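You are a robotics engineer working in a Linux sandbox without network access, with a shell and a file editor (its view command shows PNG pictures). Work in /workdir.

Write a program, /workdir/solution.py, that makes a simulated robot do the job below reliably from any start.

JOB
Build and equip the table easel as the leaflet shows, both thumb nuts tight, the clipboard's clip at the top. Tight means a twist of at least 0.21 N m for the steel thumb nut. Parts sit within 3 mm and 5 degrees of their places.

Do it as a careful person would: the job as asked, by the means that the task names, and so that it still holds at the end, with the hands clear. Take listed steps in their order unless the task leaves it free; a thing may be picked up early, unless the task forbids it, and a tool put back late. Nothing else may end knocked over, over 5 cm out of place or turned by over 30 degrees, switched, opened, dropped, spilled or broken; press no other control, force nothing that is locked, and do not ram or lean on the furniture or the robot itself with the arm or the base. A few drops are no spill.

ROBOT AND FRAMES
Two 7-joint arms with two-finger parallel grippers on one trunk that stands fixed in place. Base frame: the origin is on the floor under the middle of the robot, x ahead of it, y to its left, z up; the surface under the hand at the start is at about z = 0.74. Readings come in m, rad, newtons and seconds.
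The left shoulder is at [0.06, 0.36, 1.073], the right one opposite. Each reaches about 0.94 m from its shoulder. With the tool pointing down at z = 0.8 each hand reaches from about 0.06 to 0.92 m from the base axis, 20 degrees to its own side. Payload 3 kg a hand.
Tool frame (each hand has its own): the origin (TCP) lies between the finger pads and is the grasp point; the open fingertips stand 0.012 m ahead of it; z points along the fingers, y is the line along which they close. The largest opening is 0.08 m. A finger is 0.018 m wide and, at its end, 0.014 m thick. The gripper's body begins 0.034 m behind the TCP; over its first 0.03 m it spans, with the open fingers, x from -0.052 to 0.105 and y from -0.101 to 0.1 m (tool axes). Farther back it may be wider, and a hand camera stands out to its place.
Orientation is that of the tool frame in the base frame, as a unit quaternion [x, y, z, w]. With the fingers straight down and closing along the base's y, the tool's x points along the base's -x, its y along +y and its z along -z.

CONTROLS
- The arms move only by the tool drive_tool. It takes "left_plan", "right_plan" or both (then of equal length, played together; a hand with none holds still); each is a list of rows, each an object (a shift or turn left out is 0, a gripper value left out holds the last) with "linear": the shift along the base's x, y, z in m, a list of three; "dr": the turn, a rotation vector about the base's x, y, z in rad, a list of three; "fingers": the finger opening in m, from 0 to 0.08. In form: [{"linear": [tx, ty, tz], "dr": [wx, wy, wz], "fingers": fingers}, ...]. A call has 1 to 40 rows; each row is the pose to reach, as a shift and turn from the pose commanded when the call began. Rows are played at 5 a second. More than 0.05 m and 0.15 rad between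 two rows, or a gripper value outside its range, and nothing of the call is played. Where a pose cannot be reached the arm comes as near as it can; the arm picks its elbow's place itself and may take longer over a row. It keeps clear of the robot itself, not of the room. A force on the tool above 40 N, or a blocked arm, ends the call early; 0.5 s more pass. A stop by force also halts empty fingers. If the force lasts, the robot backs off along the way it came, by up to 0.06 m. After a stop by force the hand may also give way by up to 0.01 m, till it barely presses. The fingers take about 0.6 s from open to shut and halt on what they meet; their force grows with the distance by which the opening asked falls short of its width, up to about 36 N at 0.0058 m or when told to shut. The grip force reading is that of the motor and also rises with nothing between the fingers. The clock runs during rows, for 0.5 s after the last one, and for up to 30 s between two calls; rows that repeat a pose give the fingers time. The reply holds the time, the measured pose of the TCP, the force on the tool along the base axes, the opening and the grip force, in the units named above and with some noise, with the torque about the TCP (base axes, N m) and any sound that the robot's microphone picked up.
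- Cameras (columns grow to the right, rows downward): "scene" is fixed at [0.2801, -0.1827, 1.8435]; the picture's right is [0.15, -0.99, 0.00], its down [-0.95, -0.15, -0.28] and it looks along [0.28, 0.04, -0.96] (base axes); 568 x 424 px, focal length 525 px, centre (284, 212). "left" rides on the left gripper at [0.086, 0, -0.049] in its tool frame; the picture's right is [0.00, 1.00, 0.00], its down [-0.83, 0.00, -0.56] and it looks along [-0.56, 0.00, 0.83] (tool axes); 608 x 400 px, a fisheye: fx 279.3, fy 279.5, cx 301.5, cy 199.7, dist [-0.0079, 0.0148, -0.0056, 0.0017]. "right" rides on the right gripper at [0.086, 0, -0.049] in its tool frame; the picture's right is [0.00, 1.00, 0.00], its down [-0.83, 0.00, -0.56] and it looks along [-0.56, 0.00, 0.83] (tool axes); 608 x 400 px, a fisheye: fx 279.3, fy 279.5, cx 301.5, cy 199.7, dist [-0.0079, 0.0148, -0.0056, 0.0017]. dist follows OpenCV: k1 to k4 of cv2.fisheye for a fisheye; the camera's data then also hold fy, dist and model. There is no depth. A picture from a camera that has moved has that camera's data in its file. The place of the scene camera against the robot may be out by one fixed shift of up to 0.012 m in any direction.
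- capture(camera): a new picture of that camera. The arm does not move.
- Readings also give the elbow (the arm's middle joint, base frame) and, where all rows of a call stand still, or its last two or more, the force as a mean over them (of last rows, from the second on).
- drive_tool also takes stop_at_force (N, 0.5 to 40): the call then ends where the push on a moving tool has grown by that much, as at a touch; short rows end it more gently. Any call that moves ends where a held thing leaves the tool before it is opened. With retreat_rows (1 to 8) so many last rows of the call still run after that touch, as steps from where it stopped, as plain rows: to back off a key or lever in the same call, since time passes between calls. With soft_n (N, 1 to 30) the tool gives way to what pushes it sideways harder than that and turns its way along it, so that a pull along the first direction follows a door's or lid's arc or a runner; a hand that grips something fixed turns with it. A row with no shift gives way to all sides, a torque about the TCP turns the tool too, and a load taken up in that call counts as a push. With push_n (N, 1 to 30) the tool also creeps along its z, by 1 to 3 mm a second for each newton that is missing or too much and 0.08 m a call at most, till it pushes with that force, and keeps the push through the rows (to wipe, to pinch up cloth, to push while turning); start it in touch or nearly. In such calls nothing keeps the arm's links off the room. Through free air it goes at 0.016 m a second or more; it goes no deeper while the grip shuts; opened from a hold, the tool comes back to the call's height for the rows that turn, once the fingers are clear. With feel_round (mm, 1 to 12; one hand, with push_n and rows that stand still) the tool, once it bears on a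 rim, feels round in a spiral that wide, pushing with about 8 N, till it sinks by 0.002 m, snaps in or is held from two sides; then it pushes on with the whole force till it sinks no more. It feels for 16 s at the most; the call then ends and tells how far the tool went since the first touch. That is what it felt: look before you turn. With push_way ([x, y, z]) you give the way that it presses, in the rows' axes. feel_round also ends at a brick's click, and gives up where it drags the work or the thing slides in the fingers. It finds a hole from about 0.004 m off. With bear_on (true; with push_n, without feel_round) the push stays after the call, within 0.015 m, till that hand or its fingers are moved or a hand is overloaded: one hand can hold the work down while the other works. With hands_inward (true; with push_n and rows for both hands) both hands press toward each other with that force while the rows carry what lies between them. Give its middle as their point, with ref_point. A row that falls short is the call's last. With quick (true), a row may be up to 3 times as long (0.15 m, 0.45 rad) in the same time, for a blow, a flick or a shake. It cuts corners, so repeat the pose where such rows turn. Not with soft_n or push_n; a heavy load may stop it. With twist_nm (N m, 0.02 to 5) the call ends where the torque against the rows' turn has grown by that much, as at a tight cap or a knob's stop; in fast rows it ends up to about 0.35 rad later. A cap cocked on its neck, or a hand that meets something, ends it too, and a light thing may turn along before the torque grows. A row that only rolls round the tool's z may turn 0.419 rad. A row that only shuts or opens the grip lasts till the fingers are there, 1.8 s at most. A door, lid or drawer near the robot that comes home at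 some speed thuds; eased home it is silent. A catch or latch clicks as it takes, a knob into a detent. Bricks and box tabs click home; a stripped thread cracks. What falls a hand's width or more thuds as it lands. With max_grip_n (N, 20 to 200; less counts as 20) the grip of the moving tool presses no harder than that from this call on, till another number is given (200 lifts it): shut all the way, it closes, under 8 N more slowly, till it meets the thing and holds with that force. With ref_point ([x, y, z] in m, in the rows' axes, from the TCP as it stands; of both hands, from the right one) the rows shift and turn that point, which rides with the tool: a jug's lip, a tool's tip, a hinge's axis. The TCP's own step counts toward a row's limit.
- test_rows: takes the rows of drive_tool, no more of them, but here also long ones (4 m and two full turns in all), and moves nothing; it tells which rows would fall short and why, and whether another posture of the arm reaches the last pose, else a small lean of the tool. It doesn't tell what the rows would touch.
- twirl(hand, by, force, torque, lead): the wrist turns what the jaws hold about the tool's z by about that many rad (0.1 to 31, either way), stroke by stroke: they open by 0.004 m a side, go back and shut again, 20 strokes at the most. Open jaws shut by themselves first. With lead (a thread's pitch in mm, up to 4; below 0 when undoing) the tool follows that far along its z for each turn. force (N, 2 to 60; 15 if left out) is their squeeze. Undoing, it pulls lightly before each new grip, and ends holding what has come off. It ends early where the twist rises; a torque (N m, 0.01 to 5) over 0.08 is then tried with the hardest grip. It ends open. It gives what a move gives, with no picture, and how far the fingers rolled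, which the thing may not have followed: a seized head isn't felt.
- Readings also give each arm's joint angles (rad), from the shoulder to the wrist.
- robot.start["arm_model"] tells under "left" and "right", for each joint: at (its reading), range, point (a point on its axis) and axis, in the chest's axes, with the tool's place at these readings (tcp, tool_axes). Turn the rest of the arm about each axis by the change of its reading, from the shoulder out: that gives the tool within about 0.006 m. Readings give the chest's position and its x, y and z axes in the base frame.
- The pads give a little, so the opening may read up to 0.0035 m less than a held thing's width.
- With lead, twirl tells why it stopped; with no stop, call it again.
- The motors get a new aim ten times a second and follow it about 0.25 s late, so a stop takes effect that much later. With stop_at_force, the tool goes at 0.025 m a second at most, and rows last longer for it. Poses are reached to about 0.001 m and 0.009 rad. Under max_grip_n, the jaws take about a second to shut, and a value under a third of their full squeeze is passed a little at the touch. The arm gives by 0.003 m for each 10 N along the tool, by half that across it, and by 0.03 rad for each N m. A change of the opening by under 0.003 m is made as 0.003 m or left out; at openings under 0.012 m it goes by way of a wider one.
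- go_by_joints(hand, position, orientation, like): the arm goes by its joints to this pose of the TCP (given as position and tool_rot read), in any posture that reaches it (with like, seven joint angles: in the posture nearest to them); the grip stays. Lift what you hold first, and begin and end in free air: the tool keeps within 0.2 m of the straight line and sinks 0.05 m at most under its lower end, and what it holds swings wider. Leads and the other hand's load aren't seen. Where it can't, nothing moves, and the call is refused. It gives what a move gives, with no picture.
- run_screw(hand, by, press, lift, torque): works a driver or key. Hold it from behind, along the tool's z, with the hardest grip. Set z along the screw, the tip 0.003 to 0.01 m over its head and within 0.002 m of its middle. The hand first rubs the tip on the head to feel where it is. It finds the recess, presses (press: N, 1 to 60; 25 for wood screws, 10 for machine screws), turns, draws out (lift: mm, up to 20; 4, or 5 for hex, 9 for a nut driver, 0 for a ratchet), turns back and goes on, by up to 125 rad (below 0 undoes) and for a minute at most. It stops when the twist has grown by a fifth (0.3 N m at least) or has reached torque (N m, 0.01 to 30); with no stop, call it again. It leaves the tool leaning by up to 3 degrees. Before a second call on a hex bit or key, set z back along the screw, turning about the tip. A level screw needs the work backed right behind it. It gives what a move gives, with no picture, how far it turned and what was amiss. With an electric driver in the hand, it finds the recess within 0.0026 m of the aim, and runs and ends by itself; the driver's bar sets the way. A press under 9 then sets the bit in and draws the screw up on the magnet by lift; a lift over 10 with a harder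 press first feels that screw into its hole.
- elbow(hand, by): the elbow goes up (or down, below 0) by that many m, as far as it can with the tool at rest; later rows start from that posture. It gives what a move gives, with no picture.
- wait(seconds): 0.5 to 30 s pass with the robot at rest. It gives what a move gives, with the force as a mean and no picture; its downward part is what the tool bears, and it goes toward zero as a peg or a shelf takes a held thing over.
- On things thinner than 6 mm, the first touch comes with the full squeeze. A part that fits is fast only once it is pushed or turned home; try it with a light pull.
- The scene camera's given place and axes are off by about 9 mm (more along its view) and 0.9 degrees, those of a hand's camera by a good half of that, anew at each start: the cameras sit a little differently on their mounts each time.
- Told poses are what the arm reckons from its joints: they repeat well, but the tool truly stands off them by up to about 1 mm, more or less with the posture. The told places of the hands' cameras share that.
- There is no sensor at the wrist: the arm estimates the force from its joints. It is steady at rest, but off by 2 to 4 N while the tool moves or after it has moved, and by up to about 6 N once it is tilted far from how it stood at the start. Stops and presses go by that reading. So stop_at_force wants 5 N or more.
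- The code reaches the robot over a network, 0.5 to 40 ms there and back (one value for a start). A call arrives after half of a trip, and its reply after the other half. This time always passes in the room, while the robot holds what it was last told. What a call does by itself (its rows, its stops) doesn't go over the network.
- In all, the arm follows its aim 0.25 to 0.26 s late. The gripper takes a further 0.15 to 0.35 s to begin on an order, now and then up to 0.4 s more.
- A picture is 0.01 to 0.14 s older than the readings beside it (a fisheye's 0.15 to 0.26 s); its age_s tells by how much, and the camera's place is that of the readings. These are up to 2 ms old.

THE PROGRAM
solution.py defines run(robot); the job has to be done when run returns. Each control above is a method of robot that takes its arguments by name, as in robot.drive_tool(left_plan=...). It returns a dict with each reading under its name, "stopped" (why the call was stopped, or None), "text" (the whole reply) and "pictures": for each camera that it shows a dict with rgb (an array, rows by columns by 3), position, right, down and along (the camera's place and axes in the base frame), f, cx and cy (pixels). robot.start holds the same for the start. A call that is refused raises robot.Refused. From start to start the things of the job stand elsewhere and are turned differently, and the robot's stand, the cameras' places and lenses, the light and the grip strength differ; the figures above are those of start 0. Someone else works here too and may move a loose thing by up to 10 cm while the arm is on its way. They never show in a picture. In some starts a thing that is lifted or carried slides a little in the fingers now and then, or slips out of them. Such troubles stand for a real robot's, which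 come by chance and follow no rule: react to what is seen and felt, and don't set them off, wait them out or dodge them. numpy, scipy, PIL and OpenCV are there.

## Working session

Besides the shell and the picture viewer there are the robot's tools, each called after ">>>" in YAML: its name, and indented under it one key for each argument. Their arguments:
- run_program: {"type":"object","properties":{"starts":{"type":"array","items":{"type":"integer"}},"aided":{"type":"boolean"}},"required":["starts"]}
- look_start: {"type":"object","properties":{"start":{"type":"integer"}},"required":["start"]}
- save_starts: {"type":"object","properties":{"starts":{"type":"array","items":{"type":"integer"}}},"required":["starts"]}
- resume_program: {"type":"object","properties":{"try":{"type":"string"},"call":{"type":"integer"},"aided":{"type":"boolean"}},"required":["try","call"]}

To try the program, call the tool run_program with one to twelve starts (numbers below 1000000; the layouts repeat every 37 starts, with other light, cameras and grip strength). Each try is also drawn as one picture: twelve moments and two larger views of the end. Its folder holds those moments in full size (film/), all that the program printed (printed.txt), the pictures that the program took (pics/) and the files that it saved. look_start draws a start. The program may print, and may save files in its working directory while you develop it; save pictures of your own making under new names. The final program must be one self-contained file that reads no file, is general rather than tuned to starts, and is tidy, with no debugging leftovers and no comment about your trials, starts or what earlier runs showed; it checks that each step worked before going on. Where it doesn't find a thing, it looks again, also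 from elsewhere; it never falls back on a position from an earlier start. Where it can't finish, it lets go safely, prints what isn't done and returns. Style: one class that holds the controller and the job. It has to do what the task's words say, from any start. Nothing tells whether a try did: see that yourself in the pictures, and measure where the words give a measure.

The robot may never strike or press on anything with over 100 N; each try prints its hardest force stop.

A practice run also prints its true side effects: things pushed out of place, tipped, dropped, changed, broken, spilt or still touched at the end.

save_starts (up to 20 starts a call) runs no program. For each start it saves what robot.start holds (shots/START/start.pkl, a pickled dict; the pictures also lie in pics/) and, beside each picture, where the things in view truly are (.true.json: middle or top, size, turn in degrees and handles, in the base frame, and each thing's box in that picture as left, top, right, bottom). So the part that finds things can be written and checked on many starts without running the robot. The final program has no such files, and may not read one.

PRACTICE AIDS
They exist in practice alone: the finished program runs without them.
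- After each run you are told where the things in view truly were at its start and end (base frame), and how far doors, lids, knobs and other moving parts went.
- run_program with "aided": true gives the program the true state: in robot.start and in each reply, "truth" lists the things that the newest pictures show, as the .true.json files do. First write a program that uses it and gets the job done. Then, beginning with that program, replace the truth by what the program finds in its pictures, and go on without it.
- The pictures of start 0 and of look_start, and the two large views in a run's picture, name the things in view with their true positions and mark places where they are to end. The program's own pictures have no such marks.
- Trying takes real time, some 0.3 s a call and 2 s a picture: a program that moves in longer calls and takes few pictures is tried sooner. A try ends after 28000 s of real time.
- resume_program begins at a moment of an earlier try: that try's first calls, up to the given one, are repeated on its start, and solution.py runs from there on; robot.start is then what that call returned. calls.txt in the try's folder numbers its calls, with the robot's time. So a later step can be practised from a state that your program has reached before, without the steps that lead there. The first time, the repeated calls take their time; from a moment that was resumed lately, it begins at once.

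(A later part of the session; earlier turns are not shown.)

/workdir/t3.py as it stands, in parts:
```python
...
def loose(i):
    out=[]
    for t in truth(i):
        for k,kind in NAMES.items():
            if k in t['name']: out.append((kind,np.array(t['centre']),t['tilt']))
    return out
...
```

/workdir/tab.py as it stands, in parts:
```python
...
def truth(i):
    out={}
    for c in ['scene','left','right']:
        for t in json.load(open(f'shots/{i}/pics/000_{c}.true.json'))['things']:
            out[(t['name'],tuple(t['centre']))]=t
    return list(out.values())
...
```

```bash
cd /workdir; cat src/d_arm.py src/e_control.py; cat build.py devfoot.py x_survey.py dev.py
```

```text
# ---------------------------------------------------------------- arms and hands

DOWN = pose(rotation=np.diag([-1.0, 1.0, -1.0]))
OPEN = 0.08
TIP = 12.3


def box_skin(xs, ys, zs, pitch):
    """Points on the faces of a box given in millimetres."""
    points = grid(*(np.linspace(a, b, int(np.ceil((b - a) / pitch)) + 1) for a, b in (xs, ys, zs)))
    return points[np.any((points == points.min(0)) | (points == points.max(0)), 1)] * MM


def fingertip_shape():
    """The outlines of the black pads of the open hand."""
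    lines = [((8.7, 49.4, -4), (8.7, 49.25, 9), (0, -1, 0)), ((8.7, 42.5, 9.9), (8.7, 48.5, 9.9), (0, 0, -1)),
             ((7, 48.2, -5.5), (-7, 48.2, -5.5), (0, -1, 0)), ((-8.7, 40.5, -5.2), (-8.7, 47.5, -5.4), (0, 0, 1)),
             ((-8.7, 39.9, -5), (-8.7, 39.9, 0.5), (0, 1, 0))]
    edges = np.vstack([line(a, b, 1.2, dark) for a, b, dark in lines])
    return shape([], [edges, edges * np.tile([1, -1, 1], 3)])


FINGERTIPS = fingertip_shape()
PALM = hull(np.vstack([grid((-20, 20), (-101, 101), [-34]), grid((-28, 28), (-103, 103), (-48, -100))]) * MM)
BODY_SKIN = np.vstack([box_skin((-20, 20), (-101, 101), (-48, -34), 7), box_skin((-31, 31), (-103, 103), (-100, -48), 9),
                       box_skin((-52, -28), (-17, 17), (-75, -40), 8), box_skin((30, 105), (-20, 20), (-78, -34), 8),
                       *(ring_points(52, z, 24) for z in range(-200, -99, 14))])
FINGER_SKIN = np.vstack([box_skin((-9, 9), (0, 14), (-6, 9), 3.6), box_skin((-10, 10), (8, 20), (-15, -8), 5),
                         box_skin((-10.5, 10.5), (12, 26.5), (-34, -17), 5.5)])
TIP_SKIN = grid(np.linspace(-8.7, 8.7, 5), np.linspace(0, 13, 5), [TIP]) * MM
BALL = unit(grid(*[steps(2, 1)] * 3)[np.abs(grid(*[steps(2, 1)] * 3)).max(1) == 2])


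def both_fingers(points, opening):
    points = points + (0, opening / 2, 0)
    return np.vstack([points, points * (1, -1, 1)])


def finger_solids(opening):
    tip = grid((-9, 9), (0, 14), (-6.5, TIP))
    shank = np.vstack([grid((-9, 9), (6, 14), [-5]), grid((-10.5, 10.5), (12, 26.5), (-24, -35))])
    return [hull(half) for corners in (tip, shank) for half in np.split(both_fingers(corners * MM, opening), 2)]


def posture(arm, T):
    """How an arm with its elbow up stands for a tool pose, or for an array of them."""
    def across(v, axis):
        return unit(v - axis * np.sum(v * axis, -1, keepdims=True))

    upper, lower = 0.3266, 0.3928
    axis = T[..., :3, 2]
    flange = T[..., :3, 3] - 0.207 * axis - arm.shoulder
    outward = across(flange * (1, 1, 0), axis)
    for _ in range(5):
        wrist = flange - 0.088 * outward
        stretch = norm(wrist, axis=-1, keepdims=True)
        dip = 0.212 + np.arccos(np.clip((stretch ** 2 + lower ** 2 - upper ** 2) / (2 * stretch * lower), -1, 1))
        forearm = unit(wrist) * np.cos(dip) - across(UP, unit(wrist)) * np.sin(dip)
        outward = unit(outward + 2 * across(forearm, axis))
    roll = arm.side * np.arctan2(np.sum(np.cross(outward, T[..., :3, 0]) * axis, -1), -np.sum(outward * T[..., :3, 0], -1))
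    swivel = np.sum(unit(np.cross(UP, wrist)) * np.cross(outward, axis), -1)
    return Record(wrist=wrist + arm.shoulder, forearm=forearm, stretch=stretch[..., 0], roll=wrap(roll + 0.785),
                  bend=np.arccos(np.sum(forearm * axis, -1)), swivel=np.arccos(np.clip(swivel, -1, 1)))


def strain(arm, T):
    """How near a tool pose takes the arm to its limits: nil well inside them, infinite beyond."""
    p = posture(arm, T)
    shares = np.array([(p.stretch - 0.66) / 0.05, (0.55 - p.bend) / 0.3, (np.abs(p.roll) - 2.0) / 0.6,
                       (p.swivel - 0.9) / 0.7, (0.36 - p.stretch) / 0.08])
    return np.where(shares.max(0) > 1, np.inf, np.sum(np.maximum(shares, 0) ** 2, 0))


def arm_skin(arm, T):
    """Points on the hand's body, the wrist and the forearm's end."""
    p = posture(arm, T)
    return np.vstack([apply(T, BODY_SKIN)] + [p.wrist - back * p.forearm + 0.075 * BALL for back in (0, 0.07, 0.14)])


def leeway(arm, T, opening, solids):
    """What the hand has to spare from the solids, beyond the least that it needs; below zero it would touch."""
    if clearance(apply(T, both_fingers(TIP_SKIN, opening)), solids, MM) < 0.2 * MM:
        return -1.0
    fingers = clearance(apply(T, both_fingers(FINGER_SKIN, opening)), solids, 12 * MM) - 1.2 * MM
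    return fingers if fingers < 0 else min(fingers, clearance(arm_skin(arm, T), solids, 14 * MM) - 3 * MM)


def tool_pose(position, axis, heading):
    """The tool pointing along an axis; with the heading nil its camera is on the robot's side."""
    return pose(position) @ align(-UP, axis) @ turn(z=heading) @ DOWN


def heading_of(arm, T):
    """A pose's heading, counted so that the wrist turns between any two headings without meeting its stop."""
    heading = yaw_of(align(T[:3, 2], -UP) @ T @ DOWN)
    return heading + 2 * np.pi * np.round((radial(arm, T[:3, 3]) + arm.side * (posture(arm, T).roll - 0.785) - heading) / (2 * np.pi))


def radial(arm, point):
    return np.arctan2(point[1] - arm.shoulder[1], point[0] - arm.shoulder[0])


def between(arm, A, B, stride, swing=0.13):
    """Poses that lead from A to B, the latter included."""
    a, b = heading_of(arm, A), heading_of(arm, B)
    count = np.ceil(max(norm(B[:3, 3] - A[:3, 3]) / stride, (abs(b - a) + angle_between(A[:3, 2], B[:3, 2])) / swing, 1))
    return [tool_pose(A[:3, 3] + t * (B - A)[:3, 3], unit(A[:3, 2] + t * (B - A)[:3, 2]), a + t * (b - a))
            for t in np.arange(1, count + 1) / count]
# ---------------------------------------------------------------- the robot and its job

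class EaselJob:
    """Drives the robot, keeps track of the parts and builds the easel.

    A step that fails raises RuntimeError with the reason.
    """

    def __init__(self, robot):
        self.robot = robot
        start = robot.start
        self.arms = []
        for name, side in (("left", 1), ("right", -1)):
            shoulder = start["chest position"] + np.array(start["arm_model"][name]["point"][0]) @ start["chest axes"]
            self.arms.append(Record(name=name, side=side, shoulder=shoulder, load=None, parked=False))
        self.note(start)
        for arm in self.arms:
            arm.mount = inv(arm.tool) @ make_view(start["pictures"][arm.name]).T
        self.stand = self.plate = None
        self.things = []

    # ------------------------------------------------------------ moving

    def note(self, reply):
        for arm in self.arms:
            rotation = Rotation.from_quat(reply[arm.name + "_tool_rot"]).as_matrix()
            arm.tool = pose(reply[arm.name + "_position"], rotation)
            arm.opening = reply[arm.name + "_gripper_width"]
            arm.force = np.array(reply[arm.name + "_wrist_force"])
            arm.moment = np.array(reply[arm.name + "_moment"])
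            if arm.load:
                arm.load.T = arm.tool @ arm.load.in_hand
        return reply

    def drive(self, arm, poses, fingers=None, **options):
        """Plays the poses as rows.  Gives the reason if the arm was stopped."""
        origin, arm.parked = arm.tool, False
        while poses:
            rows = []
            for T in poses[:40]:
                rotation = untwist(T @ inv(origin))[3:]
                if norm(rotation) > 2.9:
                    break
                rows.append({"linear": (T - origin)[:3, 3].tolist(), "dr": rotation.tolist()})
            if fingers is not None:
                rows[0]["fingers"] = float(np.clip(fingers, 0, OPEN))
            reply = self.note(self.robot.drive_tool(**{arm.name + "_plan": rows}, **options))
            origin, poses, fingers = poses[len(rows) - 1], poses[len(rows):], None
            if reply["stopped"]:
                return reply["stopped"]
            if any("out of reach" in key for key in reply):
                return "out of reach"
        return None

    def go(self, arm, *goals, stride=0.04, rest=2, **options):
        """Goes through the goals in straight lines and comes to rest."""
        poses, start = [], arm.tool
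        for goal in goals:
            poses += between(arm, start, goal, stride) + [goal]
            start = goal
        return self.drive(arm, poses + [start] * (rest - 1), **options)

    def set_fingers(self, arm, opening, **options):
        self.drive(arm, [arm.tool] * 3, opening, **options)

    def solids(self, *without):
        """All that stands in the way, but for the things named and those in the hands."""
        skip = {id(thing) for thing in (*without, *(arm.load for arm in self.arms))}
        placed = [s for thing in self.things if id(thing) not in skip for s in moved(thing.T, SHAPES[thing.kind].solids)]
        return moved(self.stand, STAND.solids + ROOM) + moved(self.plate, PLATE.solids) + placed

    def gap(self, arm, T, opening, solids):
        """What the hand and its load have to spare at a pose."""
        room = leeway(arm, T, opening, solids)
        if arm.load:
            room = min(room, clearance(apply(T @ arm.load.in_hand, SHAPES[arm.load.kind].edges[:, :3]), solids))
        return room

    def route(self, arm, goal, opening):
        """The corners of a low way to the goal that is free and in reach."""
        solids, start = self.solids(), arm.tool
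        need = min(10 * MM, self.gap(arm, start, opening, solids), self.gap(arm, goal, opening, solids)) - 0.5 * MM
        for back in (0, 0.04, 0.1, 0.2):
            for level in min(start[2, 3], goal[2, 3]) + np.array([0, 0.015, 0.03, 0.05, 0.075, 0.1, 0.14, 0.2]):
                A, B = (shift(z=max(0, level - T[2, 3])) @ T for T in (start, goal))
                way = between(arm, A, B, 15 * MM, 0.1)
                corners = [A, B]
                if back:
                    middle = way[len(way) // 2]
                    corners.insert(1, pose(unit(arm.shoulder - middle[:3, 3]) * (back, back, 0)) @ middle)
                    way = between(arm, A, corners[1], 15 * MM, 0.1) + between(arm, corners[1], B, 15 * MM, 0.1)
                near_end = [min(norm((T - end)[:3, 3]) + 0.1 * norm(untwist(T @ inv(end))[3:]) for end in (start, goal)) for T in way]
                if np.all(np.isfinite(strain(arm, np.array(way))[np.array(near_end) > 0.02])) and all(
                        self.gap(arm, T, opening, solids) >= min(10 * MM, need + 0.3 * d) for T, d in zip(way, near_end)):
                    return [T for T in corners if min(norm(T - start), norm(T - goal)) > 1e-6] + [goal]
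        raise RuntimeError(f"the {arm.name} hand has no free way")

    def travel(self, arm, goal, fingers=None, stride=0.04):
        """Takes a hand to a pose round all that is known, once the other hand is out of its way."""
        for other in self.arms:
            if other is not arm and not other.parked:
                self.park(other)
        self.follow(arm, goal, fingers, stride)

    def follow(self, arm, goal, fingers=None, stride=0.04):
        corners = self.route(arm, goal, arm.opening if fingers is None else max(fingers, arm.opening))
        stopped = self.go(arm, *corners, stride=stride, rest=3, fingers=fingers)
        if stopped:
            raise RuntimeError(f"the {arm.name} hand didn't arrive: {stopped}")

    def park(self, arm):
        self.follow(arm, tool_pose((0.44, 0.52 * arm.side, 1.0), -UP, 0))
        arm.parked = True

    # ------------------------------------------------------------ looking

    def look(self, arm):
        view = make_view(self.robot.capture(camera=arm.name)["pictures"][arm.name])
        view.tool, view.T = arm.tool, arm.tool @ arm.mount
        view.blinds = moved(arm.tool, finger_solids(arm.opening) + [PALM])
        return view

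    def viewpoint(self, arms, target, distance, steep=0.7, unlike=()):
        """An arm and a pose from which its camera sees the target, from above rather, and not along the ways given."""
        solids, options = self.solids(), []
        for arm in arms:
            ray = arm.mount[:3, 2] + 0.15 * arm.mount[:3, 1]
            turns = np.array([turn(z=heading) @ turn(y=lean) @ DOWN for heading, lean in grid(np.arange(0, 360, 30), steps(36, 12)) * DEG])
            ways = turns[:, :3, :3] @ unit(ray)
            turns[:, :3, 3] = target - distance * ways - turns[:, :3, :3] @ arm.mount[:3, 3]
            cost = 2 * strain(arm, turns) + steep * np.arccos(-ways[:, 2].clip(-1, 1)) + np.arccos(-turns[:, 2, 2].clip(-1, 1))
            cost += 0.05 * norm(turns - arm.tool, axis=(1, 2)) + 0.3 * arm.parked
            cost += sum(4 * np.maximum(0.7 - norm(ways - way, axis=1), 0) for way in unlike)
            options += [(c, arm, T) for c, T in zip(cost, turns) if np.isfinite(c)]
        for _, arm, T in sorted(options, key=lambda option: option[0]):
            blocked = hidden((T @ arm.mount)[:3, 3], target[None], [s for s in solids if clearance(target[None], [s]) > 3 * MM], 0)
            if not blocked[0] and self.gap(arm, T, OPEN, solids) > 8 * MM:
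                return arm, T
        return None

    def look_at(self, target, distance, arms=None, **wishes):
        """A new view of the target; it comes from farther away if need be."""
        for extra in (0, 0.05, 0.12, 0.2):
            found = self.viewpoint(arms or self.arms, np.asarray(target), distance + extra, **wishes)
            if found:
                arm, T = found
                self.travel(arm, T, None if arm.load else OPEN)
                return self.look(arm)
        raise RuntimeError("a place is out of the cameras' reach")

    def find_kit(self):
        """Finds the plate from above, then the cameras' true places on the hands."""
        kit = joined((np.eye(4), PLATE), *((T, SHAPES[kind]) for kind, T in RACKED))
        racked = kit.solids[len(PLATE.solids):]
        for x, y in ((0.46, 0.2), (0.54, 0.3), (0.42, 0.14)):
            views = []
            for arm in self.arms:
                self.go(arm, tool_pose((x, y * arm.side, 1.06), -UP, -0.25 * arm.side), rest=3, fingers=OPEN)
            for arm in self.arms:
                views.append(self.look(arm))
                self.find_fingertips(arm, views[-1])
            guess = plate_guess(views, 0.765)
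            poses = search(views, kit, [guess @ turn(z=a) for a in steps(12, 1.5) * DEG], grid(*[steps(0.06, 0.005)] * 2, [0]), width=2)
            found = best_fit(views, kit, poses, (15, 15, 10, 0.3, 0.3, 2), reaches=(6, 4, 3, 2))
            if found.support > 0.45:
                break
        else:
            raise RuntimeError("the kit wasn't found")
        self.stand = self.plate = levelled(found.T)
        self.things = [Record(kind=kind, T=self.stand @ T, seat=None) for kind, T in RACKED]
        results = []
        for arm, view in zip(self.arms, views):
            target = apply(self.plate, (-0.02, 0.04 * arm.side - 0.04, 0))
            shown = [view]
            for _ in range(2):
                shown.append(self.look_at(target, 0.24, [arm], unlike=[v.T[:3, 2] for v in shown[1:]]))
            results.append(calibrate(shown, self.plate, moved(self.plate, racked)))
            if results[-1].support < 0.6:
                raise RuntimeError(f"the {arm.name} camera couldn't be calibrated")
            arm.mount = results[-1].mount
        self.stand = self.plate = levelled((results[0].T + results[1].T) / 2)
        self.things = [Record(kind=kind, T=self.stand @ T, seat=None) for kind, T in RACKED]

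    def find_fingertips(self, arm, view):
        """Shifts the camera on its mount so that the fingertips are where it sees them."""
        bare = Record(**{**vars(view), "blinds": []})
        poses = search([bare], FINGERTIPS, [arm.tool], grid(*[steps(0.021, 0.0015)] * 3), width=2)
        found = best_fit([bare], FINGERTIPS, poses, (3, 3, 3, 0.01, 0.01, 0.5))
        if found.support > 0.6:
            arm.mount = inv(found.T) @ view.T
            view.T = arm.tool @ arm.mount
import sys,glob
src='\n\n'.join(open(f).read().rstrip()+'\n' for f in sorted(glob.glob('/workdir/src/*.py')))
for f in sys.argv[1:]: src+=open(f).read()
open('/workdir/solution.py','w').write(src); compile(src,'solution.py','exec'); print(src.count('\n'),'lines')

# ================================================================ DEV
import pickle, time, os, traceback
np.set_printoptions(precision=2, suppress=True, linewidth=200)
class Recorder:
    def __init__(s, robot, n=0):
        s._r=robot; s.start=robot.start; s.Refused=robot.Refused; s.n=n; s.f=open('log.pkl','wb'); pickle.dump(('start',{},robot.start),s.f); s.last=robot.start
    def __getattr__(s, name):
        def call(**kw):
            s.n+=1
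            r=getattr(s._r,name)(**kw); pickle.dump((name,kw,r),s.f); s.f.flush()
            if 'time_s' in r and name!='capture': s.last=r
            if r.get('stopped') or any('out of reach' in k for k in r): print(f'   [{s.n}] {name} stopped:',(r.get('stopped') or 'REACH')[:110])
            return r
        return call
def mm(T): return np.r_[T[:3,3]*1000, untwist(T)[3:]/DEG].round(2)
def run(robot):
    R=Recorder(robot); j=EaselJob(R); m0=[a.mount for a in j.arms]
    t=time.process_time()
    j.find_kit()
    le=[t for t in robot.start['truth'] if 'ledge' in t['name']]
    print('K',mm(j.plate), 'truth', le and np.array(le[0]['centre'])*1000-[105,277,8], [mm(inv(m)@a.mount) for m,a in zip(m0,j.arms)], time.process_time()-t)
    views=[]
    for k,(x,y) in enumerate([(-120,-200),(-160,0),(-150,200),(-140,400),(20,277),(120,420),(30,-230),(-150,-350)]):
        arm=j.arms[0 if y>=100 else 1]
        views.append(j.look_at(apply(j.stand,(x*MM,y*MM,-.016)),0.26,[arm]))

    for v in views: v.image=None
    pickle.dump((j.stand,views),open('views.pkl','wb'))
    print(time.process_time()-t)
import pickle, glob, os
for _f in ['a_geom','b_parts','c_vision','c_vision2','d_arm']:
    if os.path.exists(f'/workdir/src/{_f}.py'): exec(compile(open(f'/workdir/src/{_f}.py').read(),_f,'exec'))
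def draw(view,items,scale=2,flip=True,crop=None,gain=1.2):
    im=cv2.resize(np.clip(view.image[...,::-1]*gain,0,255).astype(np.uint8),None,fx=scale,fy=scale,interpolation=cv2.INTER_CUBIC)
    for edges,col in items:
        for u in project(view,edges[:,:3]):
            cv2.circle(im,tuple(int(round(((x+0.5)*scale-0.5)*16)) for x in u),12,col,-1,cv2.LINE_AA,4)
    if crop is not None:
        u=project(view,crop[0]); r=crop[1]; im=cv2.getRectSubPix(im,(int(2*r*scale),int(2*r*scale)),(float(u[0]*scale),float(u[1]*scale)))
    return np.ascontiguousarray(im[::-1,::-1]) if flip else im
def tile(ims,cols,out='/workdir/v/m1.png'):
    ims=list(ims); H=max(i.shape[0] for i in ims); W=max(i.shape[1] for i in ims)
    ims=[cv2.copyMakeBorder(i,0,H-i.shape[0],0,W-i.shape[1],0) for i in ims]
    while len(ims)%cols: ims.append(ims[0]*0)
    cv2.imwrite(out,np.vstack([np.hstack(ims[i:i+cols]) for i in range(0,len(ims),cols)]))
def readlog(folder):
    out=[]
    with open(f'{folder}/log.pkl','rb') as f:
        while True:
            try: out.append(pickle.load(f))
            except EOFError: return out
def survey(folder):
    stand,views=pickle.load(open(f'{folder}/views.pkl','rb'))
    caps=[r for n,kw,r in readlog(folder) if n=='capture'][-len(views):]
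    for v,r in zip(views,caps): v.image=make_view(list(r['pictures'].values())[0]).image; v.hand=list(r['pictures'])[0]
    return stand,views
np.set_printoptions(precision=2,suppress=True,linewidth=200)
def mm(T): return np.r_[T[:3,3]*1000, untwist(T)[3:]/DEG].round(2)
```

```bash
cd /workdir; cat t3.py t4.py; cat tab.py; wc o4.txt; head -c 2500 o4.txt
```

```text
from dev import *
from tab import truth
import time
NAMES={'washer':'washer','nut':'nut','peg':'peg','tape':'tape','yellow':'yellow cup','blue':'blue cup'}
def loose(i):
    out=[]
    for t in truth(i):
        for k,kind in NAMES.items():
            if k in t['name']: out.append((kind,np.array(t['centre']),t['tilt']))
    return out
FOLDERS=['009_start1']+[f'010_start{i}' for i in (3,9,11,13,15,16,17,21,25,31)]
if __name__=='__main__':
  pts={}
  for f in FOLDERS:
    i=int(f.split('start')[1]); st,vs=survey('runs/'+f)
    S=moved(st,STAND.solids+ROOM+PLATE.solids); names=['mat','block','rail','rail']+['holder']*4+['table','leaflet','plate','post','stud','stud']
    for k,T in RACKED: S+=moved(st@T,SHAPES[k].solids); names+=[k]*len(SHAPES[k].solids)
    for k,c,tilt in loose(i):
        h={'washer':5,'nut':16,'peg':28,'tape':19}.get(k,46)
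        S+=moved(pose(c-[0,0,h/2000]),SHAPES[k].solids[:1]); names.append(k+('T' if tilt>10 else ''))
    for v in vs[:6]:
        px=grid(np.arange(0,400,2),np.arange(0,608,2))[:,::-1]; t=time.time()
        d,ix=first_hit(v.T[:3,3],rays(v,px),S+v.blinds+moved(v.tool,[PALM])); t=time.time()-t
        ok=in_frame(v,px)&(d<0.42)&(ix>=0)&(ix<len(S))
        col=np.log(sample(v.image,px)+8); ch=np.c_[col[:,0]-col[:,1],col[:,2]-col[:,1],col[:,1]]
        nm=np.array(names+['']*9)[ix]; ref=np.median(ch[ok&(nm=='mat')],0)
        for n in set(nm[ok]):
            if (ok&(nm==n)).sum()>12: pts.setdefault(n,[]).append(np.median(ch[ok&(nm==n)],0)-ref)
        pts.setdefault('abs mat',[]).append(ref)
  print(t)
  for n,p in sorted(pts.items()): print(f'{n:12s}',len(p),np.percentile(p,5,0),np.median(p,0),np.percentile(p,95,0))
from t3 import *
import sys
for f in FOLDERS:
    i=int(f.split('start')[1]); st,vs=survey('runs/'+f); t0=time.time()
    S=moved(st,STAND.solids+ROOM+PLATE.solids)
    for k,T in RACKED: S+=moved(st@T,SHAPES[k].solids)
    for v in vs: v.blinds=moved(v.tool,finger_solids(OPEN)+[PALM])
    P=[p for v in vs[:6] for p in strange_patches(v,S,ROUND)]
    tr=loose(i); print(f,len(P),time.time()-t0)
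    seen=[]
    for p in sorted(P,key=lambda p:p.odds):
        if any(k==p.kind and norm(s-p.spot)<0.008 for k,s in seen): continue
        seen.append((p.kind,p.spot))
        use=sorted([v for v in vs[:6] if in_frame(v,project(v,p.spot),12) and not hidden(v.T[:3,3],p.spot[None],v.blinds,0)[0] and norm(v.T[:3,3]-p.spot)<0.42],key=lambda v:norm(v.T[:3,3]-p.spot))[:3]
        if not use: continue
        t=time.time(); r=identify(p.kind,p.spot,use,S); c=apply(r.T,middle_of(p.kind))
        k,cc,tilt=min(tr,key=lambda x:norm(x[1]-c)); good=k==p.kind and norm(cc-c)<0.012
        print('  ','OK ' if good else '-- ',f'{p.kind:10s} odds {p.odds:.2f} sup {r.support:.2f} n {r.count:.0f} views {len(use)} tilt {np.degrees(angle_between(r.T[:3,2],UP)):.0f}',(k,tilt,(c-cc)*1000) if norm(cc-c)<0.02 else apply(inv(st),c)*1000,f'{time.time()-t:.1f}s')
import json, pickle, numpy as np
def truth(i):
    out={}
    for c in ['scene','left','right']:
        for t in json.load(open(f'shots/{i}/pics/000_{c}.true.json'))['things']:
            out[(t['name'],tuple(t['centre']))]=t
    return list(out.values())
if __name__=='__main__':
  for i in range(37):
    T=truth(i)
    d=pickle.load(open(f'shots/{i}/start.pkl','rb'))
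    def g(n): return [t for t in T if n in t['name']]
    cb=g('clipboard')[0]; le=g('ledge')[0]; bar=g('clamp')[0]
    print(i,len(T),'clip',cb['centre'],cb['yaw'],'ledge',le['centre'],le['yaw'],'bar',bar['centre'],bar['yaw'],'cheeks',[(t['centre'][:2],t['yaw']) for t in g('cheek')], 'L',np.round(d['left_position'],2),'R',np.round(d['right_position'],2))
  1328  22267 119670 o4.txt
009_start1 150 0.4057040214538574
   --  washer     odds 0.73 sup 0.58 n 7 views 2 tilt 116 [-86.46 349.5   -7.53] 0.2s
   OK  yellow cup odds 0.74 sup 0.87 n 176 views 3 tilt 1 ('yellow cup', 0, array([ 0.63,  0.31, -1.12])) 0.7s
   OK  peg        odds 0.78 sup 0.92 n 71 views 2 tilt 0 ('peg', 0, array([ 0.23,  0.63, -0.75])) 0.0s
   OK  peg        odds 0.79 sup 0.89 n 33 views 1 tilt 0 ('peg', 0, array([ 0.7 ,  1.34, -1.08])) 0.2s
   --  nut        odds 0.81 sup 0.46 n 52 views 3 tilt 165 ('washer', 0, array([0.8 , 3.06, 0.8 ])) 0.7s
   --  washer     odds 0.89 sup 0.56 n 51 views 2 tilt 89 [-115.59 -157.15    0.08] 0.3s
   OK  blue cup   odds 0.90 sup 0.89 n 214 views 2 tilt 18 ('blue cup', 19, array([ 0.92, -0.19, -1.77])) 0.7s
   --  washer     odds 0.94 sup 0.99 n 41 views 1 tilt 41 [  95.95 -355.7     3.07] 0.2s
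   --  washer     odds 0.96 sup 0.49 n 47 views 2 tilt 73 [-240.6   362.15   -9.92] 0.4s
   --  nut        odds 0.98 sup 0.41 n 22 views 2 tilt 53 [-79.86 349.88  -0.25] 0.3s
   --  nut        odds 1.01 sup 0.40 n 55 views 3 tilt 166 ('washer', 0, array([-1.92,  3.02,  1.03])) 0.8s
   OK  tape       odds 1.03 sup 0.95 n 169 views 3 tilt 0 ('tape', 0, array([ 0.55, -0.09, -0.72])) 0.0s
   OK  blue cup   odds 1.03 sup 0.88 n 211 views 2 tilt 18 ('blue cup', 19, array([ 0.84, -0.22, -1.74])) 0.7s
   --  nut        odds 1.06 sup 0.35 n 40 views 2 tilt 60 [-220.26  263.6   -14.96] 0.6s
   --  nut        odds 1.12 sup 0.41 n 12 views 3 tilt 0 [-78.89 111.27  -8.52] 0.7s
   OK  washer     odds 1.12 sup 0.94 n 151 views 3 tilt 0 ('washer', 0, array([ 0.78,  0.16, -0.08])) 0.0s
   OK  nut        odds 1.12 sup 0.86 n 178 views 3 tilt 0 ('nut', 0, array([ 0.06,  0.13, -0.13])) 0.8s
   OK  yellow cup odds 1.18 sup 0.87 n 176 views 3 tilt 1 ('yellow cup', 0, array([ 0.63,  0.31, -1.12])) 0.8s
   OK  washer     odds 1.19 sup 1.00 n 104 views 3 tilt 0 ('washer', 0, array([ 0.46,  0.22, -0.28])) 0.0s
   OK  nut        odds 1.22 sup 0.83 n 168 views 3 tilt 15 ('nut', 14, array([ 0.68, -0.15, -0.31])) 0.8s
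   --  washer     odds 1.22 sup 0.60 n 16 views 3 tilt 70 [-41.19 121.15 -10.98] 0.5s
   OK  yellow cup odds 1.22 sup 0.87 n 176 views 3 tilt 1 ('yellow cup', 0, array([ 0.62,  0.32, -1.12])) 0.9s
   OK  nut        odds 1.23 sup 0.84 n 113 views 2 tilt 0 ('nut', 0, array([ 0.02,  0.18, -0.16])) 0.5s
   --  washer     odds 1.25 sup 0.57 n 9 views 3 tilt 89 [-87.09 270.48  -9.23] 0.5s
   --  washer     odds 1.28 sup 0.56 n 56 views 2 tilt 46 [109.46 506.37 -1
```

View /workdir/start0/pics/000_scene.png

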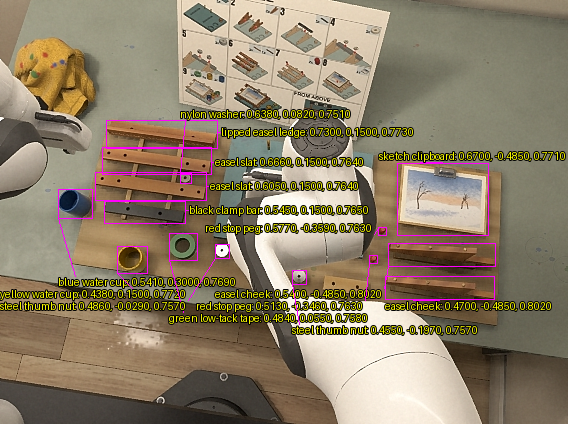

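```bash
cd /workdir; cat > t5.py <<'EOF'
from t3 import *
for i in range(37):
    T=truth(i); le=[t for t in T if 'ledge' in t['name']][0]; K=np.array(le['centre'])*1000-[105,277,8]
    print(i,K[:2].round().astype(int),' '.join(f"{k[:3]}({(c*1000-K)[0]:.0f},{(c*1000-K)[1]:.0f},{(c*1000-K)[2]:.0f}{'' if tilt<3 else ' T%d'%tilt})" for k,c,tilt in sorted(loose(i),key=lambda x:x[0])))
EOF
python t5.py; python -c "
from tab import truth
print(truth(1)[0]); print([t for t in truth(1) if 'nut' in t['name']])"
```

```text
0 [ 625 -127] blu(-84,427,4 T16) nut(-139,98,-8) nut(-170,-70,-8) peg(-48,-232,-2) peg(-112,-219,-2) tap(-141,182,-7) was(13,209,-14) was(-183,-6,-14) yel(-187,277,7)
1 [775 -77] blu(-223,361,4 T19) nut(-170,-8,-8) nut(-220,-144,-15 T14) peg(-138,-170,-2) peg(-46,-263,-2) tap(-160,187,-7) was(-156,54,-14) was(-47,258,-14) yel(-146,288,7)
2 [775 -77] blu(-219,383,5 T24) nut(-170,-8,-8) nut(-178,-90,-8) peg(-114,-237,-2) peg(-184,-301,-2) tap(-175,175,-7) was(-170,107,-14) was(-153,30,-14) yel(-160,279,7)
3 [775  23] blu(-194,376,7) nut(-170,-8,-8) nut(-203,-58,-8) peg(-55,-283,-2) peg(-196,-302,-2) tap(-134,194,-7) was(8,254,-14) was(-192,139,-14) yel(-160,279,7)
4 [575 -77] blu(-87,421,5 T24) nut(-170,-8,-8) nut(-155,-60,-8) peg(-202,-253,-2) peg(-123,-245,-2) tap(-158,209,-7) was(-140,95,-14) was(-187,123,-14) yel(-160,279,7)
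5 [675 -27] blu(-159,426,4 T17) nut(-170,-8,-8) nut(-161,-61,-8) peg(-205,-178,-2) peg(-195,-250,-2) tap(-194,182,-7) was(-137,200,-14) was(-192,72,-14) yel(-160,279,7)
6 [775  23] blu(-180,379,7) nut(-192,-4,-8) nut(-170,-70,-8) peg(-20,-224,-2) peg(-141,-221,-2) tap(-192,180,-7) was(-111,154,-14) was(-46,184,-14) yel(-141,264,7)
7 [775 -77] blu(-111,426,4 T18) nut(-170,-8,-8) nut(-187,-86,-8) peg(-14,-226,-2) peg(-201,-314,-2) tap(-160,187,-7) was(-94,180,-14) was(-195,48,-14) yel(-148,286,7)
8 [725 -77] blu(-114,401,7) nut(-170,-8,-8) nut(-170,-70,-8) peg(-186,-284,-2) peg(-198,-220,-2) tap(-160,187,-7) was(-58,202,-14) was(-176,119,-14) yel(-138,283,7)
9 [675 -77] blu(-150,396,7) nut(-170,-8,-8) nut(-226,-78,-12 T90) peg(-175,-143,3) peg(29,-238,-2) tap(-166,173,-7) was(-160,106,-14) was(-181,36,-14) yel(-160,279,7)
10 [ 625 -127] blu(-160,367,7) nut(-171,51,-8) nut(-202,-101,-8) peg(32,-235,-2) peg(-204,-159,-2) tap(-179,148,-7) was(12,150,-14) was(-80,151,-14) yel(-150,266,7)
11 [725  23] blu(-223,381,4 T18) nut(-192,-23,-8) nut(-170,-70,-8) peg(-112,-299,-2) peg(-157,-182,3) tap(-160,187,-7) was(6,296,-14) was(-108,162,-14) yel(-160,279,7)
12 [675 -77] blu(-191,408,7) nut(-172,-21,-8) nut(-157,-108,-8) peg(-128,-268,-2) peg(-140,-162,-2) tap(-160,187,-7) was(16,362,-14) was(-175,89,-14) yel(-162,264,7)
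13 [675 -77] blu(-194,426,4 T18) nut(-188,7,-8) nut(-220,-129,-15 T14) peg(-151,-197,-2) peg(-195,-282,-2) tap(-160,187,-7) was(-170,107,-14) was(-88,167,-14) yel(-184,281,7)
14 [ 825 -127] blu(-201,378,7) nut(-170,-8,-8) nut(-203,-88,-8) peg(-152,-155,-2) peg(-181,-264,-2) tap(-151,197,-7) was(-105,359,-14) was(-170,52,-14) yel(-160,279,7)
15 [ 725 -177] blu(-187,381,7) nut(-173,-24,-8) nut(-225,-94,-12 T90) peg(-174,-225,-2) peg(-108,-226,-2) tap(-168,212,-7) was(-174,93,-14) was(-107,286,-14) yel(-189,287,7)
16 [725 -77] blu(-159,426,4 T18) nut(-186,-8,-8) nut(-221,-55,-14 T33) peg(-97,-222,-2) peg(-141,-170,-9 T90) tap(-153,177,-7) was(-170,107,-14) was(-170,52,-14) yel(-160,279,7)
17 [675 -27] blu(-81,409,7) nut(-174,4,-8) nut(-218,-116,-13 T53) peg(-201,-323,-2) peg(-170,-226,-2) tap(-186,200,-7) was(-153,125,-14) was(-156,-52,-14) yel(-186,300,7)
18 [ 775 -127] blu(-160,367,7) nut(-170,-8,-8) nut(-158,-102,-8) peg(-157,-175,3) peg(-46,-276,-2) tap(-160,187,-7) was(-104,179,-14) was(-170,52,-14) yel(-160,279,7)
19 [ 775 -127] blu(-102,424,4 T19) nut(-160,48,-8) nut(-157,-78,-8) peg(-51,-251,-2) peg(46,-221,-2) tap(-142,179,-7) was(-173,-12,-14) was(-44,188,-14) yel(-178,268,7)
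20 [ 675 -127] blu(-133,372,7) nut(-170,-8,-8) nut(-193,-79,-8) peg(-156,-183,3 T4) peg(16,-232,-2) tap(-160,187,-7) was(66,268,-14) was(-194,113,-14) yel(-146,264,7)
21 [825  23] blu(-197,389,7) nut(-170,-8,-8) nut(-209,-140,-8) peg(-149,-183,-2) peg(-52,-265,-2) tap(-174,178,-7) was(-185,90,-14) was(-170,52,-14) yel(-175,288,7)
22 [ 775 -127] blu(-193,369,7) nut(-170,-8,-8) nut(-189,-72,-8) peg(-113,-299,-2) peg(-175,-193,3) tap(-138,172,-7) was(-66,161,-14) was(-174,60,-14) yel(-160,279,7)
23 [ 775 -177] blu(-163,401,7) nut(-170,-8,-8) nut(-199,-57,-8) peg(-187,-300,-2) peg(-153,-170,-2) tap(-160,187,-7) was(-190,50,-14) was(-104,202,-14) yel(-160,279,7)
24 [675 -77] blu(-192,364,7) nut(-170,-8,-8) nut(-170,-70,-8) peg(-116,-246,-2) peg(-32,-224,-2) tap(-175,52,-7) was(-144,161,-14) was(18,300,-14) yel(-193,263,7)
25 [ 825 -127] blu(-197,403,7) nut(-170,-8,-8) nut(-218,-53,-13 T52) peg(-8,-240,-2) peg(-189,-245,-2) tap(-160,187,-7) was(-58,196,-14) was(-153,83,-14) yel(-163,305,7)
26 [675 -77] blu(-174,401,7) nut(-170,-8,-8) nut(-208,-63,-8) peg(-29,-236,-2) peg(-145,-217,-2) tap(-160,187,-7) was(-193,265,-14) was(-164,86,-14) yel(-171,327,7)
27 [675  23] blu(-190,394,7) nut(-154,-10,-8) nut(-189,-110,-8) peg(-202,-241,-2) peg(-187,-286,-2) tap(-189,207,-7) was(6,251,-14) was(-175,123,-14) yel(-160,279,7)
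28 [775 -77] blu(-171,427,3 T16) nut(-170,-8,-8) nut(-167,-106,-8) peg(-194,-289,-2) peg(-112,-226,-2) tap(-151,213,-7) was(-61,155,-14) was(-155,156,-14) yel(-137,320,7)
29 [775 -77] blu(-142,404,7) nut(-170,-8,-8) nut(-170,-70,-8) peg(-84,-220,-2) peg(-50,-260,-2) tap(-160,187,-7) was(-170,107,-14) was(-170,52,-14) yel(-165,269,7)
30 [625 -27] blu(-220,342,5 T22) nut(-170,-8,-8) nut(-218,-153,-13 T53) peg(-112,-220,-2) peg(-127,-262,-2) tap(-160,187,-7) was(-140,93,-14) was(-184,43,-14) yel(-137,263,7)
31 [ 675 -127] blu(-144,390,7) nut(-154,34,-8) nut(-181,-105,-8) peg(-198,-237,-2) peg(-47,-250,-2) tap(-168,249,-7) was(-135,315,-14) was(-58,151,-14) yel(181,328,-2)
32 [675 -27] blu(-181,378,7) nut(-170,-8,-8) nut(-209,-67,-8) peg(27,-225,-2) peg(71,-239,-2) tap(-160,187,-7) was(-158,91,-14) was(6,209,-14) yel(-177,263,7)
33 [ 725 -177] blu(-224,381,4 T18) nut(-191,37,-8) nut(-170,-70,-8) peg(104,-238,-2) peg(-204,-287,-2) tap(-160,187,-7) was(-156,87,-14) was(15,277,-14) yel(-160,279,7)
34 [675 -77] blu(-220,397,5 T21) nut(-170,-8,-8) nut(-170,-70,-8) peg(-114,-302,-2) peg(-49,-241,-2) tap(-160,187,-7) was(-178,338,-14) was(-170,52,-14) yel(-136,263,7)
35 [725 -27] blu(-219,397,5 T23) nut(-153,-11,-8) nut(-155,-97,-8) peg(-56,-253,-2) peg(15,-240,-2) tap(-150,180,-7) was(-186,48,-14) was(-75,149,-14) yel(-148,264,7)
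36 [675 -77] blu(-104,405,7) nut(-162,56,-8) nut(-208,-101,-8) peg(-117,-267,-2) peg(-140,-199,-2) tap(-186,168,-7) was(-170,107,-14) was(-89,156,-14) yel(-165,258,7)
{'name': 'black clamp bar', 'centre': [0.695, 0.2, 0.765], 'size': [0.17, 0.024, 0.012], 'yaw': -90.0, 'tilt': 0, 'foot_top_z': [0.759, 0.771], 'box': [510, 177, 567, 193]}
[{'name': 'steel thumb nut', 'centre': [0.605, -0.085, 0.757], 'size': [0.028, 0.028, 0.016], 'yaw': -90.0, 'tilt': 0, 'foot_top_z': [0.749, 0.765], 'box': [426, 115, 446, 138]}, {'name': 'steel thumb nut', 'centre': [0.555, -0.221, 0.75], 'size': [0.028, 0.028, 0.016], 'yaw': -60.0, 'tilt': 14, 'foot_top_z': [0.737, 0.762], 'box': [337, 72, 361, 95]}]
```

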